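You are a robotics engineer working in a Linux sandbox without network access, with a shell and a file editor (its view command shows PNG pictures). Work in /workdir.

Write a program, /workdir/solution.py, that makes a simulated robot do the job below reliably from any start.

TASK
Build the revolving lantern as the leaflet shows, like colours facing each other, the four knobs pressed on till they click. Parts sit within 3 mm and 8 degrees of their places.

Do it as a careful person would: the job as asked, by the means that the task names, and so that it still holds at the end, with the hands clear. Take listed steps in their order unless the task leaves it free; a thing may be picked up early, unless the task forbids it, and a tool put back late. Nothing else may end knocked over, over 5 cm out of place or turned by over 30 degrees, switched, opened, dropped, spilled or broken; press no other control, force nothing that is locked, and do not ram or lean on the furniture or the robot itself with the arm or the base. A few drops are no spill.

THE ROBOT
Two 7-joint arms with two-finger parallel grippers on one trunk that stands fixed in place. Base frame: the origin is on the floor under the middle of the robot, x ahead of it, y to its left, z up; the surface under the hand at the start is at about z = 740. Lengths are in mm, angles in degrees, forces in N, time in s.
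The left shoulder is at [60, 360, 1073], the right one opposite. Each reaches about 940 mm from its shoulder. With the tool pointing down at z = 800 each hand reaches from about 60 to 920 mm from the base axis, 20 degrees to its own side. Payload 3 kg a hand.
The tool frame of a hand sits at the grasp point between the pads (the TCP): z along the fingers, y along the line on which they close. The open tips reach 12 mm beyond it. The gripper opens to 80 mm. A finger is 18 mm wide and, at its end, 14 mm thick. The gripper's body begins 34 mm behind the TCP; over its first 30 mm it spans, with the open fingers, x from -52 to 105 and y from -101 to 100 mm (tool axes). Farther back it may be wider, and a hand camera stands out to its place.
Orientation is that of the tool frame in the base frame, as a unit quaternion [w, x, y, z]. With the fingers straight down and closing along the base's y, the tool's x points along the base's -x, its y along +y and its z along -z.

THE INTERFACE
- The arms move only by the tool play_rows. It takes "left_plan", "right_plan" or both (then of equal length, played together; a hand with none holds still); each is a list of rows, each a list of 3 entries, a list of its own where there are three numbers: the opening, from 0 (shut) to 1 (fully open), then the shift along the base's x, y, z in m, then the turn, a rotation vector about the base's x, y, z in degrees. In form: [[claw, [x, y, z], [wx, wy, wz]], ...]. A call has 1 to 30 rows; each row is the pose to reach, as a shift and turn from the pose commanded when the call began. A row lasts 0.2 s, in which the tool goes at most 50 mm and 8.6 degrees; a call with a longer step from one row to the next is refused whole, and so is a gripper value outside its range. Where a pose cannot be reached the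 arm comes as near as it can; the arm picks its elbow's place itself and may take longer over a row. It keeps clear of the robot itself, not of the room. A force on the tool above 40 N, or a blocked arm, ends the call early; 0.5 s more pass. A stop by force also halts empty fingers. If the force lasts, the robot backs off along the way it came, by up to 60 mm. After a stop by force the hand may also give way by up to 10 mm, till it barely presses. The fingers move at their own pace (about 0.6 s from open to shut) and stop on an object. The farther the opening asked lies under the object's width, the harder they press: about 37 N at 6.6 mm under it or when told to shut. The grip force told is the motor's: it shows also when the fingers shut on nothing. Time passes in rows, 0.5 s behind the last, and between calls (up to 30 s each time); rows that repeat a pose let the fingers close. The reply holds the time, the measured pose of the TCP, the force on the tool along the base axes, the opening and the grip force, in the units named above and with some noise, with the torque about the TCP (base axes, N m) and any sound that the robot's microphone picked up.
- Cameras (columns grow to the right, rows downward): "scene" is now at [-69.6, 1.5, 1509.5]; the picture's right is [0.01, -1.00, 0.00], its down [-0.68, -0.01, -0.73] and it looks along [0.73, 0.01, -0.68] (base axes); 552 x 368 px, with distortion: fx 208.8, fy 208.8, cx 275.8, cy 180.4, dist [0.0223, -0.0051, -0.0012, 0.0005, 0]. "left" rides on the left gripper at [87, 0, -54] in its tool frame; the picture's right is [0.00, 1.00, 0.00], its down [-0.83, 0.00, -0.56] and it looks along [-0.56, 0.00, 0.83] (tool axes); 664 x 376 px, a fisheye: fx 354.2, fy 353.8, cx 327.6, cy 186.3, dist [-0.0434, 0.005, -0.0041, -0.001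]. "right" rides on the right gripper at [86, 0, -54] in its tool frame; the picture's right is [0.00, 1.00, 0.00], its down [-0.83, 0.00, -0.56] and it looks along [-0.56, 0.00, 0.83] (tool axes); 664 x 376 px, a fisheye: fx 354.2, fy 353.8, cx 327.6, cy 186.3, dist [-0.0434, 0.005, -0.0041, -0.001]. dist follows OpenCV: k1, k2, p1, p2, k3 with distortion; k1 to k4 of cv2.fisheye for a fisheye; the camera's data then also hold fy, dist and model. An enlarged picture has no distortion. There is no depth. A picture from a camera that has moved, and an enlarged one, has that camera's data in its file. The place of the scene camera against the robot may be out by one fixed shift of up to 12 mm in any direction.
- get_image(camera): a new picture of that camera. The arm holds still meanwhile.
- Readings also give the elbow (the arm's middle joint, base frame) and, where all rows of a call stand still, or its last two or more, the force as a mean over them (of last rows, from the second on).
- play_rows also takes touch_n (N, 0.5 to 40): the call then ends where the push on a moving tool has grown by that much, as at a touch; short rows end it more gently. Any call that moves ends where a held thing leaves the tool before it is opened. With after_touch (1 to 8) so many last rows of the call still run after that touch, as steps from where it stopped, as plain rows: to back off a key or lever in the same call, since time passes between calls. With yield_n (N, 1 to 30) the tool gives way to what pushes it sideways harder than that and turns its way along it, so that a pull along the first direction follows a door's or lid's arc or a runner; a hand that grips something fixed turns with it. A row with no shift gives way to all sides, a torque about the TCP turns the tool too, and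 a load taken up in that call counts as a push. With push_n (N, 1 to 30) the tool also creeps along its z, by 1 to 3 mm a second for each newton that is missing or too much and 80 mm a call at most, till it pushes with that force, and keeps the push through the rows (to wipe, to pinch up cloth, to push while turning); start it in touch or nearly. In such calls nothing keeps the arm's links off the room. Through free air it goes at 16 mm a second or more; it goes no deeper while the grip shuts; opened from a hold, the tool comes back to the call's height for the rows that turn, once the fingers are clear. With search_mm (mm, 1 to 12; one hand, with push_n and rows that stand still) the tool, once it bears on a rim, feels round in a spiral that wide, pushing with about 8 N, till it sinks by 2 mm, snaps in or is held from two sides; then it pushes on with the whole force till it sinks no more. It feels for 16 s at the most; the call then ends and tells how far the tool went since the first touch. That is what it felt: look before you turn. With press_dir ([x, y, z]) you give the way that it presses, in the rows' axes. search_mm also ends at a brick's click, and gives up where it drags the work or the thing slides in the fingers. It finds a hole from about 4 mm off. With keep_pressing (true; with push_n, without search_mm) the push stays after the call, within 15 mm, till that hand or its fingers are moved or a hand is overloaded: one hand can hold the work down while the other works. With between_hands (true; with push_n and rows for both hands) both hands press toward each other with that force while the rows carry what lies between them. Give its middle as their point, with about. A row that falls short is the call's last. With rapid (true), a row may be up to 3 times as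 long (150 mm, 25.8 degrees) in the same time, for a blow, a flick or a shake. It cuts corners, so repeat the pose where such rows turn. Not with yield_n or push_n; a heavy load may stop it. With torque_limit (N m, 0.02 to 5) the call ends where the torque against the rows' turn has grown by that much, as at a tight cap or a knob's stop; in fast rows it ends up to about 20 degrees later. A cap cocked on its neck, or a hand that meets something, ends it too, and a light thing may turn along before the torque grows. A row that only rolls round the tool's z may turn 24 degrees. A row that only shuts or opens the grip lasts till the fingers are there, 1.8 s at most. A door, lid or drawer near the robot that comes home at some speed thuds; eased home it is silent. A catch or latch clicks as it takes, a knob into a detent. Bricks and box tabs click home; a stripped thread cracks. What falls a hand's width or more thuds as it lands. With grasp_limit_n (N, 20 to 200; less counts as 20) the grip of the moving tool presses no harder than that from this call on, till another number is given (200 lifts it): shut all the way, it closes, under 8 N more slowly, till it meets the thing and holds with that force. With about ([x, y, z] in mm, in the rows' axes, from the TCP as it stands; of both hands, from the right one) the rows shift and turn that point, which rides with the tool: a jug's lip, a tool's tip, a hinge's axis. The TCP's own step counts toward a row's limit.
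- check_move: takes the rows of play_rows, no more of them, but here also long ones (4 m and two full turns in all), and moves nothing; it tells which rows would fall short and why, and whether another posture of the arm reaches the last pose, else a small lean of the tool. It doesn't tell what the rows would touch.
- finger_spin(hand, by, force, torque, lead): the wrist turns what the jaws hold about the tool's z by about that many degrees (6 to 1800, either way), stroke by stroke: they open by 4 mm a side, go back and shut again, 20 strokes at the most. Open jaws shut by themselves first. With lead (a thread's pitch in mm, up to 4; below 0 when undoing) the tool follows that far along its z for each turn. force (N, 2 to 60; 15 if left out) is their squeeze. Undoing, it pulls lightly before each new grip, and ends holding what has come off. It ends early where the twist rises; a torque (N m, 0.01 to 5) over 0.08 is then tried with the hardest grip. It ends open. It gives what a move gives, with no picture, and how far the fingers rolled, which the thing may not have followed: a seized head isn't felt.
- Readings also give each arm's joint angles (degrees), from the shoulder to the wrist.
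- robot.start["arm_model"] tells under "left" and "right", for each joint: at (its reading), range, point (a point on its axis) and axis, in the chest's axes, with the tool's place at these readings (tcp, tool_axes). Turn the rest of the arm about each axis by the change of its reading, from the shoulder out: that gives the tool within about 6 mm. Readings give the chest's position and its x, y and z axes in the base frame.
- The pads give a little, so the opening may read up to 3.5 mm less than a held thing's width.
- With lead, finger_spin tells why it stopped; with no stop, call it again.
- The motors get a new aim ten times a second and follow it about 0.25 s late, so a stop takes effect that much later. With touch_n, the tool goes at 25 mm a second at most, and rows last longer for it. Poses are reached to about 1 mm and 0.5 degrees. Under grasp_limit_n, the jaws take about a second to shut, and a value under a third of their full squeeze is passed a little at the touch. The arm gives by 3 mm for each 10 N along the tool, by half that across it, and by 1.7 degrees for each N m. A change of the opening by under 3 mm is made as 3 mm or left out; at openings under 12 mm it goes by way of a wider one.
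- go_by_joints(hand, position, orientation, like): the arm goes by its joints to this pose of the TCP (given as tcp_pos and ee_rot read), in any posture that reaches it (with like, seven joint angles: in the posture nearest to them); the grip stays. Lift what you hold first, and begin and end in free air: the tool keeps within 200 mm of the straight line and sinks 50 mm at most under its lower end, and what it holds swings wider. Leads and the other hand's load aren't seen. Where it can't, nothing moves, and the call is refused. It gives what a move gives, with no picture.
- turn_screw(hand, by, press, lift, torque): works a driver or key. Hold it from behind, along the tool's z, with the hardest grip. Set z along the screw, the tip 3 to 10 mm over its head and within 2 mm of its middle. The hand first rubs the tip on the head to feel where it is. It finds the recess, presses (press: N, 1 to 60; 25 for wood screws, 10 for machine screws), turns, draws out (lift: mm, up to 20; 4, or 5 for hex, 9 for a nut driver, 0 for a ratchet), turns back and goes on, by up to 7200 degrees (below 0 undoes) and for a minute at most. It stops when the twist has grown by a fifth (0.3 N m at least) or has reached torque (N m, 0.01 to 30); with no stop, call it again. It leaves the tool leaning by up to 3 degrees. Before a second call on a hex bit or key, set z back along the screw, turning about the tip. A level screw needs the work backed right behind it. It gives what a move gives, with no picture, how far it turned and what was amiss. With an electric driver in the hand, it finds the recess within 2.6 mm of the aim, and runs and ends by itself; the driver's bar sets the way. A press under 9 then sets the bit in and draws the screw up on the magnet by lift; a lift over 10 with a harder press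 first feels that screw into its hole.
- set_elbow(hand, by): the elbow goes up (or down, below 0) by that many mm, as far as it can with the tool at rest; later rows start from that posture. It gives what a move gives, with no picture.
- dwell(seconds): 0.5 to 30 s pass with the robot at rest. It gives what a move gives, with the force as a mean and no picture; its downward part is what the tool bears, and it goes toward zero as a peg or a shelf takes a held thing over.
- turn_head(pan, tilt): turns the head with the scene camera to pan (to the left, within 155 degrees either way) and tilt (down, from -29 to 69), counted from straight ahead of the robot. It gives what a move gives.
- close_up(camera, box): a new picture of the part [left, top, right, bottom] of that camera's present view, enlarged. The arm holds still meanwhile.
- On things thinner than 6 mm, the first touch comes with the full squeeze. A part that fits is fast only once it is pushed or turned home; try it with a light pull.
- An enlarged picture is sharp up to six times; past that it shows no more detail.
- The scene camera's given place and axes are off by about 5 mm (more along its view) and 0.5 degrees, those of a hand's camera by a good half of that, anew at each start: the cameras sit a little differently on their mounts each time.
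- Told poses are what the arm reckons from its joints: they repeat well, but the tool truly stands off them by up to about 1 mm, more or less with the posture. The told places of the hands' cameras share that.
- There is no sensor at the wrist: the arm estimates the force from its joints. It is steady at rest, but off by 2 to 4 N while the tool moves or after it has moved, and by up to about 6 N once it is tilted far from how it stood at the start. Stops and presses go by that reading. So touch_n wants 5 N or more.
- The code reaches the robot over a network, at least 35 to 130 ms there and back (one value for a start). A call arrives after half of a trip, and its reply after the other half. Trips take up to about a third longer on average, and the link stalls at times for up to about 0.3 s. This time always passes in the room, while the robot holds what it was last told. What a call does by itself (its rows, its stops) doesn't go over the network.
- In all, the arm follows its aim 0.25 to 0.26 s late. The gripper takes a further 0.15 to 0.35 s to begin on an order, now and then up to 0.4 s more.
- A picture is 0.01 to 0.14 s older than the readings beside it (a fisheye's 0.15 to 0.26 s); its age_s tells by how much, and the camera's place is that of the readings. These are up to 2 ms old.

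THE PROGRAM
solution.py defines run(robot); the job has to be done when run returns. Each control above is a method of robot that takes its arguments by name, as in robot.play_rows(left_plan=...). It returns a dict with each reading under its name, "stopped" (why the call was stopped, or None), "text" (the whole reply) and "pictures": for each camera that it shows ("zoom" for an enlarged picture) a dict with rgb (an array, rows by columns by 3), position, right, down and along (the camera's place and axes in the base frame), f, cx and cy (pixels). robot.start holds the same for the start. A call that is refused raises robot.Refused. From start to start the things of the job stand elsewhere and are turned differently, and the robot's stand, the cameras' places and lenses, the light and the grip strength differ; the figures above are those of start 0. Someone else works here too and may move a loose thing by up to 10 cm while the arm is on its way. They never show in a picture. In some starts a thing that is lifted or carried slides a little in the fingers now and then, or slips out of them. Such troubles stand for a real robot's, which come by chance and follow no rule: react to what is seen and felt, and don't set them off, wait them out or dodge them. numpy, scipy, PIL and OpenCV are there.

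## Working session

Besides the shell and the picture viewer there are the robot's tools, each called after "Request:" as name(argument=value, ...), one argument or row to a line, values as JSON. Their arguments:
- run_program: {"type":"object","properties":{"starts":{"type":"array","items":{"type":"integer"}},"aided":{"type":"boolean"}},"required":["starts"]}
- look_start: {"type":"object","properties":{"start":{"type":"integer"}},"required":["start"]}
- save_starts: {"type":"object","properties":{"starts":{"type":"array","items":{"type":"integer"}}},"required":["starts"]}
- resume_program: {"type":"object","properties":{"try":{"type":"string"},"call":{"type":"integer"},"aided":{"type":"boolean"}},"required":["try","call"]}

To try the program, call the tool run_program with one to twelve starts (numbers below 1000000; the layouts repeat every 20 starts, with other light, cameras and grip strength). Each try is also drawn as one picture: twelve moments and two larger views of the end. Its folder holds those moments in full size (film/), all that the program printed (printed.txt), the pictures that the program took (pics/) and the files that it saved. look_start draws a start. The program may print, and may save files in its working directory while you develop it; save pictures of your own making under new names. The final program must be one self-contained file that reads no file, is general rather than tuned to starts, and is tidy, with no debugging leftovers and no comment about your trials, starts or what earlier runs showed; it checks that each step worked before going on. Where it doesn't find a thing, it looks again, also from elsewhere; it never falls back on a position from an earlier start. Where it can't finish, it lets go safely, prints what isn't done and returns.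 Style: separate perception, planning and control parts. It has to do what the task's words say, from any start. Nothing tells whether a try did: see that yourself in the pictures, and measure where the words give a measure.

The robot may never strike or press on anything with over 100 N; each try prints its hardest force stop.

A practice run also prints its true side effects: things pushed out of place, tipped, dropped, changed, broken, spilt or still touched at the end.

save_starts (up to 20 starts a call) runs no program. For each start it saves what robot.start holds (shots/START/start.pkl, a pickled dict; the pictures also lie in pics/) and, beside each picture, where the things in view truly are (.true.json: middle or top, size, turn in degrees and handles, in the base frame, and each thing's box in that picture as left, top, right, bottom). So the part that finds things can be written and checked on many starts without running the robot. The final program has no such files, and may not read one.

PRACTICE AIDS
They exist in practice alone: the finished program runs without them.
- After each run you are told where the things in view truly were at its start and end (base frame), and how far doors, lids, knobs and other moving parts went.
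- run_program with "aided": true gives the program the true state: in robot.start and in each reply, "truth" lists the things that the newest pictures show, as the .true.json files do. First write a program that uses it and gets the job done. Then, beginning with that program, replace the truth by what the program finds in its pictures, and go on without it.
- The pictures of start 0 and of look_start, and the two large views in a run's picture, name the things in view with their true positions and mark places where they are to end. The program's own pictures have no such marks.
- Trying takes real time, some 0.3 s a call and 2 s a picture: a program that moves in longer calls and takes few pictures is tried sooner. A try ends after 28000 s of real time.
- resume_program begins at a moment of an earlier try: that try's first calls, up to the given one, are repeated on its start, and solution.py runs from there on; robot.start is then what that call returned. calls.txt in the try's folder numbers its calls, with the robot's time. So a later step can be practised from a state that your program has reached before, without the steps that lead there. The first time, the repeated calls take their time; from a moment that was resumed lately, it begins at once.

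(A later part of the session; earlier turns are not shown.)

```bash
cd /workdir && cat src/g_control.py src/h_scout.py
```

```text
# =============================================================================
# Control: one arm's moves
# =============================================================================

class Setback(Exception):
    """A step did not work; it may be tried again."""


def paced(path, step=36.0, swing=7.0):
    """Row poses along a path, starting and ending gently."""
    costs = [max(distance(a, b) / step, angle_between(a, b) / swing, 1e-6) for a, b in zip(path, path[1:])]
    marks = np.r_[0, np.cumsum(costs)]
    count = int(np.ceil(marks[-1] + 1))
    speeds = np.ones(count)
    speeds[[0, -1]] = 0.5
    places = np.interp(np.cumsum(speeds) / speeds.sum() * marks[-1], marks, np.arange(len(path)))
    pairs = [(min(int(place), len(path) - 2), place) for place in places]
    return [blend(path[k], path[k + 1], place - k) for k, place in pairs]


class Arm:
    """`tool` is the hand's measured pose; `aim` follows the commanded one, from which the rows are counted."""

    def __init__(self, robot, side):
        self.robot, self.side = robot, side
        self.model = ArmModel(robot.start, side)
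        self.camera = HandCamera(robot, side)
        self.claw, self.clicks = 1.0, 0
        self.part, self.hold = None, None     # what it carries, and that part's pose in the tool frame
        self.opening = 80.0                   # how wide the fingers stood before they last shut
        self._note(robot.start)
        self.aim = self.tool

    def _note(self, reply):
        self.tool = told_tool(reply, self.side)
        self.width = reply[self.side + "_grip_width"]
        self.joints = np.array(reply[self.side + "_joint angles"], float)
        self.clicks += any(line.startswith("heard") and ("snap" in line or "click" in line)
                           for line in reply["text"].splitlines())

    def _follow(self, last, stopped):
        way = (last - self.aim)[:3, 3]
        share = (self.tool - self.aim)[:3, 3] @ way / max(way @ way, 1e-6) if stopped else 1.0
        aimed = blend(self.aim, last, share)
        agrees = distance(aimed, self.tool) < 2 and angle_between(aimed, self.tool) < 1
        self.aim = blend(aimed, self.tool, 0.3) if agrees else self.tool

    def _batch(self, poses):
        return list(itertools.takewhile(lambda at: angle_between(self.aim, at) < 100, poses[:30]))

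    def play(self, poses, **options):
        """Runs one row for each pose; gives the reason why it stopped early, or None."""
        while poses:
            batch = self._batch(poses)
            rows = [[self.claw, ((at - self.aim)[:3, 3] / 1000).tolist(), turn_between(self.aim, at).tolist()]
                    for at in batch]
            reply = self.robot.play_rows(**{self.side + "_plan": rows}, **options)
            stopped, poses = reply["stopped"], poses[len(batch):]
            self._note(reply)
            if poses and not stopped:
                self.aim = batch[-1]
            else:
                self._follow(batch[-1], stopped)
            if self.part and ("left the tool" in (stopped or "") or self.width < 0.4 * self.part.kind.width):
                part = self.drop_load()
                part.astray = True
                raise Setback(f"the {part.kind.name} slipped out of the {self.side} hand")
            if stopped:
                return stopped
        return None

    def take_load(self, part, hold):
        self.part, self.hold, part.held = part, hold, True

    def drop_load(self):
        """Notes that the part is no longer in the hand, and gives it."""
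        part, self.part = self.part, None
        part.at, part.held, part.rack = self.tool @ self.hold, False, None
        return part

    def skin(self):
        """Points on the hand and its load, in the tool frame; the load may hang lower than believed."""
        carried = [moved(self.hold, mesh_skin(self.part.kind.mesh)) - drop * self.tool[2, :3]
                   for drop in (0, SLIDE_ALLOWANCE) if self.part]
        return np.concatenate([HAND_SKIN, finger_skin(max(self.width, 80 * self.claw)), *carried])

    def aloft(self, relief, tool):
        """The pose straight above `tool` where the hand and its load are at the cruising level."""
        points = moved(tool, self.skin())
        return raised(tool, max(relief.climb(points), relief.lift(points, 6.0), 0))

    def withdraw(self, relief):
        """Lets go of what it does not carry and rises straight out from among the things."""
        if not self.part and self.claw == 0 and self.width > 1:
            self.open(self.opening)
        if distance(self.aloft(relief, self.aim), self.aim) > 5:
            self.glide(self.aloft(relief, self.aim))

    def travel(self, relief, target, rest=2):
        """Goes over everything on the table to a pose in free air."""
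        rows = paced(plan_route(self.model, relief, self.aim, target, self.skin()))
        rows += [target] * rest
        while rows:
            leg = self._batch(rows)
            stopped, rows = self.play(leg), rows[len(leg):]
            if stopped:
                raise Setback(f"the {self.side} hand did not get through: {stopped}")
            self.raise_elbow()
        if distance(self.tool, target) > 8:
            raise Setback(f"the {self.side} hand did not get through: out of reach")

    def raise_elbow(self):
        """Brings the elbow back up where it has wandered to the side, with the tool at rest."""
        (wanted,), spare = self.model.solve([self.aim])
        if spare > 0 and abs(self.joints[2] - wanted[2]) > 25:
            self._note(self.robot.set_elbow(hand=self.side, by=300))
            if abs(self.joints[2] - wanted[2]) > 25 and self.model.detour(self.joints, wanted) < 6:
                self.swing_to(self.aim, wanted)

    def swing_to(self, target, posture):
        x, y, z, w = Rotation.from_matrix(target[:3, :3]).as_quat()
        self._note(self.robot.go_by_joints(hand=self.side, position=target[:3, 3].tolist(), orientation=[w, x, y, z],
                                           like=posture.tolist()))
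        self._follow(target, None)

    def glide(self, target, step=20.0, rest=1):
        return self.play(paced([self.aim, target], step) + [target] * rest)

    def rise(self, height, step=20.0):
        return self.glide(raised(self.aim, height), step, rest=2)

    def lower(self, depth, careful=(), touch=7.0):
        """Goes straight down, slowly within the `careful` ranges of depth, and stops at a touch."""
        depths = [0.0]
        while depths[-1] < depth:
            ahead = min([start for start, end in careful if end > depths[-1]], default=depth) - depths[-1]
            depths.append(min(depths[-1] + np.clip(ahead, 1.5, 20), depth))
        return self.play([raised(self.aim, -down) for down in depths[1:]], touch_n=touch)

    def descend(self, target):
        """Goes over a pose and feels its way down to it."""
        stopped = self.glide(raised(target, self.aim[2, 3] - target[2, 3])) or self.lower((self.aim - target)[2, 3])
        if distance(self.tool, target) > (2.5 if stopped else 4):
            self.rise(20)
            raise Setback(f"the {self.side} hand met something on its way down")

    def sink(self, level, until, enough, careful):
        """Goes down to `until` mm above a level, slowly within the `careful` ranges of height; gives the height left.

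        After a touch it goes on as long as that gains ground and it is not yet as low as `enough`.
        """
        height = self.tool[2, 3] - level
        while True:
            stopped = self.lower(height - until, [(height - top, height - bottom) for top, bottom in careful])
            before, height = height, self.tool[2, 3] - level
            if not stopped or height < enough or before - height < 1:
                return height

    def press(self, force):
        self.play([self.aim] * 10, push_n=force, press_dir=[0, 0, -1])

    def wipe(self, shift, force=6.0):
        """Moves along while bearing down."""
        self.play(paced([self.aim, shifted(self.aim, shift)], step=6), push_n=force, press_dir=[0, 0, -1])

    def open(self, width):
        self.claw = min(width / 80, 1.0)
        self.play([self.aim])

    def shut(self, squeeze=200.0):
        self.opening, self.claw = 80 * self.claw, 0.0
        self.play([self.aim] * 2, grasp_limit_n=squeeze)

    def feels(self, widths):
        return widths[0] < self.width < widths[1]

    def blinds(self, own):
        """The hand and its load as they hide things from its own camera, or from another."""
        load = [(self.part.kind.mesh, self.tool @ self.hold)] if self.part else []
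        return [(finger_mesh(self.width), self.tool)] + ([] if own else [(HAND, self.tool)]) + load


# =============================================================================
# Control: taking the cameras about, so that the belief about the bench stays true
# =============================================================================

PARKS = {"left": pose((430, 540, 1080), axes=tool_axes(0)), "right": pose((430, -520, 1080), axes=tool_axes(0))}
WATCH_HEADINGS = {"left": -55.0, "right": 55.0}
SEARCH_SPOTS = [np.array((x, y, TABLE_Z)) for y in (0, 250, -250, 500, -480) for x in (630, 870)]


class Scout:
    def __init__(self, robot, arms, bench):
        self.arms, self.bench = arms, bench
        self.head = HeadCamera(robot)

    def other(self, arm):
        return next(other for other in self.arms if other is not arm)

    def relief(self, without=None):
        return Relief(self.bench.bodies(without))

    def look(self, arm, *bodies):
        view = arm.camera.view(arm.tool, np.concatenate([moved(at, mesh.corners) for mesh, at in bodies]))
        view.blinds = arm.blinds(own=True) + self.other(arm).blinds(own=False)
        return view

    def park(self, *arms):
        for arm in arms or self.arms:
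            if distance(arm.tool, PARKS[arm.side]) > 10:
                arm.withdraw(self.relief())
                arm.travel(self.relief(), PARKS[arm.side], rest=0)

    def free_view(self, arm, target, options):
        """The tool pose for the first free one of these (reach, heading, pitch) round the target, or None."""
        tools = [viewpoint(arm.camera.mount, target, *option) for option in options]
        return first_free(arm.model, self.relief(), tools)

    def go_to(self, arm, tool):
        if distance(tool, arm.tool) > 25 or angle_between(tool, arm.tool) > 5:
            arm.withdraw(self.relief())
            arm.claw = 1.0
            arm.travel(self.relief(), tool)

    def go_to_view(self, arm, target, options):
        tool = self.free_view(arm, target, options)
        if tool is not None:
            self.go_to(arm, tool)
        return tool is not None

    def keep_watch(self, arm, clear_of=None):
        """Posts an idle hand where its camera overlooks the lantern cornerwise, if that is out of the way."""
        base, wanted = self.bench.base.at, WATCH_HEADINGS[arm.side]
        off_corner = wrapped(wanted - yaw_of(base) - 45, 90)
        options = [(reach, heading, pitch, 58 - pitch)
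                   for heading in (wanted - off_corner + np.clip(off_corner, -13, 13), wanted)
                   for reach in (440, 400, 480) for pitch in (32, 24, 40)]
        tool = None if arm.part else self.free_view(arm, base[:3, 3] + 110 * UP, options)
        if tool is None or (clear_of is not None and np.linalg.norm((tool - clear_of)[:2, 3]) < 290):
            self.park(arm)
        else:
            self.go_to(arm, tool)

    def nearer_arm(self, spot):
        return min(self.arms, key=lambda arm: np.linalg.norm(arm.model.shoulder - spot) + 1000 * bool(arm.part))

    # ---- the whole table --------------------------------------------------------

    def look_round(self):
        """Finds everything anew: from the head, and with a hand's camera what the head does not see."""
        bench = self.bench
        self.park()
        for thing in bench.on_table():
            thing.lost = True
        find_lost(self.head.views(), bench)
        for thing in bench.fixtures:
            if thing.at[:2, 3].any() and bench.laden(thing) is thing.kind.mesh:
                thing.lost = False
        last_seen = [thing.at[:3, 3] for thing in bench.missing() if thing.at[0, 3] > SEARCH_LOW[0]]
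        for spot in last_seen + SEARCH_SPOTS:
            if bench.missing():
                self.search_about(self.nearer_arm(spot), spot)
        for part in bench.missing():
            part.astray = part in bench.loose
        if bench.missing():
            raise Setback("not found: " + ", ".join(thing.kind.name for thing in bench.missing()))

    def search_about(self, arm, spot):
        self.park(self.other(arm))
        bearing = arm.model.bearing(pose(spot))
        if self.go_to_view(arm, spot, [(reach, bearing, pitch, 30) for pitch in (-10, 5, 20) for reach in (450, 400)]):
            view = arm.camera.view(arm.tool, spot[None], border=230)
            view.blinds = arm.blinds(own=True)
            find_lost([view], self.bench)

    def views_round(self, arm, spot, reach, border, part):
        """Pictures of a place from three sides, if possible from where nothing hides it."""
        bearing, relief, views = arm.model.bearing(pose(spot)), self.relief(without=part), []

        def hidden(option):
            eye = (viewpoint(arm.camera.mount, spot, *option) @ arm.camera.mount)[:3, 3]
            return relief.lift(spot + np.outer(np.arange(25, 250, 4.0), unit(eye - spot)), 1.5) > 0

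        for swings, pitches in (((-60, -35, -85), (5, -10, 20)), ((0, 20, -20), (-15, -28, 0, 15)),
                                ((60, 35, 85), (5, -10, 20))):
            options = [(reach + more, bearing + swing, pitch, 30)
                       for more in (0, 50, 110) for swing in swings for pitch in pitches]
            if self.go_to_view(arm, spot, sorted(options, key=hidden)):
                views.append(arm.camera.view(arm.tool, spot[None], border))
                views[-1].blinds = arm.blinds(own=True)
        return views

    def hunt(self, part):
        """Finds a stray part, however it lies: first from afar, then from close by.

        A doubtful find is only accepted when a search of the whole table has brought no better one.
        """
        mesh, last = part.kind.mesh, np.r_[part.at[:2, 3], TABLE_Z]
        best, most = part.at, 0.0
        for spot in [last] * int(last[0] > 400) + sorted(SEARCH_SPOTS, key=lambda spot: np.linalg.norm(spot - last)):
            arm = self.nearer_arm(spot)
            self.park(self.other(arm))
            views = self.views_round(arm, spot, 420, 200, part)
            at, merit = Hunt(views, self.bench, part).about(spot) if views else (None, 0)
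            if merit > 0.5:
                part.at, part.astray = at, False
                close = self.views_round(arm, moved(at, mesh.centre), 210 + mesh.radius, 30 + mesh.radius, part)
                at, merit = Hunt(close or views, self.bench, part).near(at)
                merit *= 1.0 if close else 0.7
                best, most = (at, merit) if merit > most else (best, most)
                part.at, part.astray = best, True
            if most > 0.72:
                break
        if most < 0.6:
            raise Setback(f"the {part.kind.name} is not to be found")
        self.bench.settle(part, best)

    def calibrate(self):
        """Measures how the three cameras truly sit, by looking at the bare base."""
        for arm in self.arms:
            self.calibrate_hand(arm)
            self.keep_watch(arm)
        self.track_lantern([self.look(arm, self.bench.base.body) for arm in self.arms])
        if not self.head.calibrate(self.bench.base.at):
            raise Setback("the head's camera does not see the base")

    def calibrate_hand(self, arm):
        base, views, fits = self.bench.base, [], []
        inward = 1 if arm.side == "right" else -1
        for reach, swing, pitch in ((400, 75, 0), (330, 20, 0), (400, -35, 0), (430, 20, 28)):
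            bearing = arm.model.bearing(base.at)
            self.go_to_view(arm, base.at[:3, 3] + 45 * UP, [
                (reach + more, bearing + inward * swing * share, pitch + lean)
                for share in (1, 0.8, 0.5) for lean in (0, 12, 24) for more in (0, 50)])
            view = self.look(arm, base.body, (BASE.mesh, base.at @ pose(yaw=45)))
            if not views:
                found = Chart([view]).find(BASE.mesh, (*base.at[:2, 3] - 60, -90), (*base.at[:2, 3] + 60, 90))
                base.at = base.at if found is None else found
            views.append(view)
            fits.append(fit_pose([view], BASE.mesh, base.at, (5, 5, 4, 0.5, 0.5, 0.8), None, self.bench.surroundings()))
            if fits[-1].support < 0.5:
                raise Setback("the base is not where it stood")
        found = arm.camera.calibrate(views, fits)
        if found is None:
            raise Setback("the views of the base do not agree")
        base.at = found

    def sort_panels(self, arm):
        """Looks at the panels' faces at a slant and tells the two red ones from the two yellow ones."""
        panels = [part for part in self.bench.loose if part.kind is PANEL]
        rack = panels[0].rack
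        for swings in ((50, 40, -40), (-35, 25), (70, 30)):
            self.go_to_view(arm, rack.at[:3, 3] + 80 * UP, [(reach, yaw_of(rack.at) + swing, pitch) for swing in swings
                                                            for pitch in (5, 18) for reach in (330, 400)])
            view = self.look(arm, *[panel.body for panel in panels])
            for panel in panels:
                panel.at = fit_pose([view], PANEL.mesh, panel.at, (3, 3, 0.1, 2, 0.1, 1.5), frame=panel.at,
                                    others=self.bench.bodies(panel)).at
            shares, counts = np.array([redness(view, self.bench, panel) for panel in panels]).T
            order = np.argsort(shares)
            if counts.min() >= 15 and shares[order[2]] - shares[order[1]] > 0.25:
                for rank, index in enumerate(order):
                    panels[index].kind = RED_PANEL if rank >= 2 else YELLOW_PANEL
                return
        raise Setback("the panels' colours could not be told")

    # ---- close measurements -----------------------------------------------------

    def track_lantern(self, views):
        """Updates where the lantern stands, and lays the views true to it."""
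        believed = self.bench.base.at
        for spread in (2.0, 8.0):
            fit = fit_lantern(views, self.bench, (spread, spread, 0, 0, 0, spread / 2))
            self.bench.base.at = pose((*fit.at[:2, 3], TABLE_Z), yaw_of(fit.at))
            if max([anchor(view, self.bench) for view in views]) > 0.45:
                return
            self.bench.base.at = believed
        raise Setback("the lantern is not where it stood")

    def locate(self, arm, part):
        """Measures with the hand's own camera just where a loose part stands."""
        fit = fit_loose(self.look(arm, part.body), self.bench, part)
        if fit.support < 0.4 and fit.shading < 0.8:
            raise Setback(f"the {part.kind.name} is not where it stood")
        part.at = fit.at

    def lantern_views(self, arm, body):
        """Pictures of the lantern and of one more body from both hands, laid true to the lantern."""
        lookers = [arm] if self.other(arm).part else [self.other(arm), arm]
        views = [self.look(looker, body, self.bench.base.body) for looker in lookers]
        self.track_lantern(views)
        return views

    def measure_hold(self, arm):
        """Measures how the part sits in the fingers above the lantern."""
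        kind, held = arm.part.kind, arm.tool @ arm.hold
        views = self.lantern_views(arm, (kind.mesh, held))
        for view in views:
            view.blinds = [(mesh, at) for mesh, at in view.blinds if mesh is not kind.mesh]
        fit = fit_held(views, self.bench, kind, arm.tool, held)
        if fit.support < 0.45:
            raise Setback(f"the {kind.name} does not sit in the fingers as it should")
        arm.hold = inverse(arm.tool) @ fit.at

    def is_seated(self, arm, part):
        """Whether a built part is seen to sit where it should."""
        views = self.lantern_views(arm, (part.kind.mesh, self.bench.base.at @ part.at))
        at = self.bench.base.at @ part.at
        for play in (0.5, 1.5):
            spread = play * np.array([1, 1, 1, 1, 1, 1 if part.kind.period else 0])
            fit = fit_pose(views, part.kind.mesh, at, spread, at, self.bench.bodies(part))
            if fit.support > 0.35 and sits_at(part.kind, fit.at, at, slack=3.0):
                if part.kind is TOP:
                    part.at = inverse(self.bench.base.at) @ fit.at
                return True
        return False
```

```bash
cd /workdir && sed 's/ *||.*//' runs/033_start39/log.txt | grep -v "lantern \[[0-9]*\] sup" | awk '/slide_base/ && !s {s=1} s{print; n++} n>95{exit}' | cut -c1-140
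```

```text
  slide_base [659.6 18.7 740.0|32.3 t0.0]
   #85 R n12 c1.00 (-202.9 -295.0 -2.4) > (429.7 -520.2 1079.9) w79.6 F(2 0 2)
   #86 L n9 c0.34 (0.0 0.0 138.7) > (540.4 219.5 928.3) w26.8 F(1 -0 0)
   #87 L n12 c0.40 (210.3 -201.2 -0.2) > (749.9 19.5 927.4) w31.9 F(-1 -2 1)
   F29 lantern [88, 89] sup 0.87 d (0.8 0.3 0 0 0 -0.1) [751.5 19.0 740.0|32.2 t0.0]
   #90 L n3 c0.40 (1.1 0.1 0.0) > (751.5 19.3 927.9) w31.9 F(0 -1 1)
   #91 L n8 c0.40 (0.0 0.0 -150.8) touch=7.0 > (751.6 18.7 777.2) w31.9 F(3 -1 1)
   #92 L n2 c0.00 (0.0 0.0 0.0) grasp=200.0 > (751.7 18.9 776.9) w21.8 F(2 -1 1)
   #93 L n18 c0.00 (-91.8 -0.3 0) > (660.1 19.2 776.5) w21.6 F(6 -0 -0)
   #94 L n1 c0.40 (0.0 0.0 0.0) > (659.6 18.6 777.2) w31.7 F(3 -1 1)
   #95 L n11 c0.40 (0.0 0.0 151.1) > (659.5 18.7 928.3) w31.7 F(2 0 -2)
   F32 lantern [96, 97] sup 0.16 d (-0.1 -2.1 0 0 0 1.7) [660.0 17.1 740.0|34.0 t0.0]
   F35 lantern [96, 97] sup 0.89 d (2.6 -4.8 0.0 0 0 7.8) [662.7 14.4 740.0|40.2 t0.0]
== CK 97 built 0 t0
draw_base_near
== CK 97 built 0 t0
add_part
 pick left tea light[569.3 157.5 740.0|0.0 t0.0] pitch 4 g(-0 0 22) o46 ease 1.00/0.33
  #98 R n15 c1.00 (149.4 276.9 2.5) > (579.6 -242.9 1082.9) w79.6 F(1 1 0)
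  #99 R set_elbow hand=right by=300 > (579.6 -243.0 1082.8) w79.6 F(1 1 0)
  #100 R go_by_joints hand=right > (579.8 -243.1 1082.4) w79.6 F(1 2 1)
  #101 L n14 c0.57 (-93.0 138.0 0.5) > (566.2 156.7 928.9) w45.5 F(2 -2 -1)
  F38 tea light [102] sup 0.97 d (-1.1 0.4 0.6 0.0 0 0.0) [568.2 157.9 740.6|15.0 t0.0]
  F39 tea light [102] sup 0.97 d (-1.1 0.4 0.6 0.0 0 0.0) [568.2 157.9 740.6|15.0 t0.0]
  #103 L n3 c0.57 (1.7 1.2 0.0) > (568.5 157.9 928.8) w45.5 F(1 -2 0)
  #104 L n6 c0.57 (0.0 0.0 -114.8) touch=7.0 > (568.3 157.7 813.6) w45.5 F(1 1 1)
  F40 tea light [105] sup 0.96 d (0.3 -0.1 1.5 0.0 0 0) [568.5 157.8 741.5|15.0 t0.0]
  F41 tea light [105] sup 0.96 d (0.3 -0.1 1.5 0.0 0 0) [568.5 157.8 741.5|15.0 t0.0]
  #106 L n3 c0.57 (0.2 -0.1 0.0) > (568.4 157.8 813.9) w45.5 F(1 1 1)
  #107 L n3 c0.57 (0.0 0.0 -51.9) touch=7.0 > (568.4 157.7 774.9) w45.5 F(0 0 2) STOP
  #108 L n4 c0.57 (0.0 0.0 20.0) > (568.4 157.8 794.5) w45.5 F(3 -2 1)
  SETBACK the left hand met something on its way down
== CK 108 built 0 t235
look_round
 #109 L n9 c0.57 (0.0 0.0 133.9) > (567.9 157.6 928.8) w45.5 F(2 -0 -1)
 #110 L n14 c0.57 (-138.3 382.3 151.3) > (429.8 540.6 1079.3) w45.5 F(2 0 0)
 #111 R n13 c1.00 (-149.5 -276.9 -2.6) > (429.9 -520.5 1079.6) w79.6 F(2 0 -0)
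== CK 113 built 0 t0
draw_base_near
== CK 113 built 0 t0
add_part
 pick left tea light[569.4 157.4 740.0|15.0 t0.0] pitch 4 g(-0 0 22) o46 ease 0.98/0.33
  #114 R n16 c1.00 (168.6 317.3 2.6) > (598.4 -202.4 1082.6) w79.6 F(2 1 1)
  #115 L n16 c0.57 (137.1 -381.4 -151.2) > (567.3 158.3 928.7) w45.5 F(-0 -1 -0)
  F42 tea light [116] sup 0.94 d (-0.9 0.1 0.8 0 0 0.0) [568.5 157.4 740.8|-30.0 t0.0]
  F43 tea light [116] sup 0.94 d (-0.9 0.1 0.8 0 0 0.0) [568.5 157.4 740.8|-30.0 t0.0]
  #117 L n3 c0.57 (1.4 -1.2 0.0) > (568.3 157.4 928.7) w45.5 F(0 -1 -0)
  #118 L n6 c0.57 (0.0 0.0 -114.7) touch=7.0 > (568.9 157.3 814.2) w45.5 F(1 -0 3)
  F44 tea light [119] sup 0.99 d (0 -0.1 1.5 0 0 0.0) [568.5 157.4 741.5|-30.0 t0.0]
  F45 tea light [119] sup 0.99 d (0 -0.1 1.5 0 0 0.0) [568.5 157.4 741.5|-30.0 t0.0]
  #120 L n3 c0.57 (-0.1 0 0.0) > (568.8 157.5 814.3) w45.5 F(1 -2 1)
  #121 L n3 c0.57 (0.0 0.0 -52.1) touch=7.0 > (568.3 157.5 761.8) w45.5 F(2 -0 1)
  #122 L n2 c0.00 (0.0 0.0 0.0) grasp=25 > (568.5 157.7 761.8) w34.2 F(2 -0 2)
  #123 L n4 c0.00 (0 0.0 30.0) > (568.1 157.7 792.0) w34.2 F(0 -2 0)
 go_on_with left
  insert left [0.0 -36.0 22.0|-90.0 t0.0]
   #124 L n13 c0.00 (101.9 -117.3 166.1) > (670.8 39.9 957.8) w34.2 F(0 -1 1)
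   F46 lantern [125, 126] sup 0.89 d (0.2 0.6 0 0.0 0 -0.1) [643.5 64.7 740.0|48.5 t0.0]
   F49 tea light [125, 126] sup 0.97 d (-1.0 -0.6 1.5 0.6 0.2 0) [669.8 39.4 937.3|-41.1 t0.7]
   #127 L n3 c0.00 (0.9 1.4 0.0) > (671.5 41.8 957.6) w34.2 F(2 -1 1)
   #128 L n8 c0.00 (0.0 0.0 -159.4) touch=7.0 > (671.7 41.7 798.2) w34.2 F(2 -0 1)
   F50 lantern [129, 130] sup 0.92 d (-0.2 -0.2 0 0.0 0 0) [643.3 64.5 740.0|48.5 t0.0]
   F53 tea light [129, 130] sup 0.97 d (-0.4 -0.1 0.4 -0.2 0.1 0.0) [670.2 40.9 778.1|-41.5 t0.4]
   feel_in left [0.0 -36.0 22.0|-90.0 t0.0]
    #131 L n4 c0.00 (0.1 -0.2 0.0) > (671.5 41.8 798.3) w34.2 F(1 -0 0)
    #132 L n7 c0.00 (0.0 0.0 -14.2) touch=7.0 > (671.8 41.6 784.7) w34.2 F(2 1 1)
    #133 L n6 c0.00 (0.0 0.0 -8.6) touch=7.0 > (672.2 41.3 783.8) w34.2 F(3 0 3) STOP
  #134 L n1 c0.57 (0.0 0.0 0.0) > (671.7 41.4 783.7) w46.3 F(2 0 1)
  #135 L n5 c0.57 (0.0 0.0 39.5) > (671.2 41.1 822.8) w46.3 F(3 1 -1)
  F54 lantern [136, 137] sup 0.81 d (0.0 -0.1 0 0 0 0) [643.3 64.4 740.0|48.5 t0.0]
  F57 tea light [136, 137] sup 0.75 d (0.1 -0.3 1.3 -0.2 -0.2 0.0) [670.3 40.3 763.3|-41.5 t0.3]
== CK 137 built 1 t0
add_part
 pick left tea light[575.2 347.3 740.0|-0.0 t0.0] pitch 4 g(-0 0 22) o46 ease 1.00/0.29
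  #138 L n8 c0.57 (0.0 0.0 105.6) > (671.4 41.2 928.7) w46.3 F(0 -1 0)
  #139 L n12 c0.57 (-99.1 306.0 -0.1) > (572.5 347.3 928.9) w46.3 F(0 -2 1)
  F58 tea light [140] sup 0.94 d (-1.2 -0.8 0.7 0.0 0 0.0) [574.0 346.6 740.7|0.0 t0.0]
  F59 tea light [140] sup 0.94 d (-1.2 -0.8 0.7 0.0 0 0.0) [574.0 346.6 740.7|0.0 t0.0]
  #141 L n3 c0.57 (1.6 -0.7 0.0) > (574.0 346.2 928.7) w46.3 F(2 -1 -0)
  #142 L n6 c0.57 (0.0 0.0 -114.7) touch=7.0 > (574.2 346.9 814.2) w46.3 F(3 -1 2)
  F60 tea light [143] sup 0.99 d (-0.1 0.4 1.5 0.0 0 0.0) [573.9 347.0 741.5|0.0 t0.0]
  F61 tea light [143] sup 0.99 d (-0.1 0.4 1.5 0.0 0 0.0) [573.9 347.0 741.5|0.0 t0.0]
  #144 L n3 c0.57 (-0.1 0.4 0.0) > (574.0 346.8 814.2) w46.3 F(3 -1 2)
  #145 L n3 c0.57 (0.0 0.0 -52.1) touch=7.0 > (573.5 346.7 761.8) w46.3 F(2 -2 2)
  #146 L n2 c0.00 (0.0 0.0 0.0) grasp=25 > (573.5 346.7 761.8) w34.2 F(2 -2 2)
  #147 L n5 c0.00 (0 0 30.0) > (573.4 347.1 791.9) w34.2 F(3 -0 -0)
 go_on_with left
  insert left [0.0 36.0 22.0|90.0 t0.0]
   #148 L n19 c0.00 (18.5 -112.0 173.0) > (592.6 234.6 964.7) w34.2 F(-1 2 0)
   #149 L n14 c0.00 (18.4 -112.0 0.1) > (610.7 123.0 965.1) w34.2 F(2 -1 -0)
   #150 L n7 c0.00 (5.7 -34.5 -7.0) > (616.3 88.6 958.2) w34.2 F(2 0 2)
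   F62 lantern [151, 152] sup 0.84 d (-0.1 0.0 0 0 0 0.1) [643.2 64.4 740.0|48.6 t0.0]
   F65 tea light [151, 152] sup 0.51 d (-0.5 -0.5 1.2 1.2 -1.3 0.0) [615.8 88.1 937.4|138.3 t1.9]
   F66 tea light [151, 152] sup 0.50 d (-0.5 -0.6 1.2 1.0 -1.3 0.0) [615.8 88.0 937.4|138.3 t1.8]
   F67 tea light [151, 152] sup 0.51 d (-0.6 -0.6 9.1 1.1 -1.3 0.0) [615.8 88.0 937.3|138.3 t1.9]
   F68 tea light [151, 152] sup 0.05 d (-4.0 0.1 -0.7 0.0 3.0 0) [612.4 88.7 917.5|138.2 t2.8]
```

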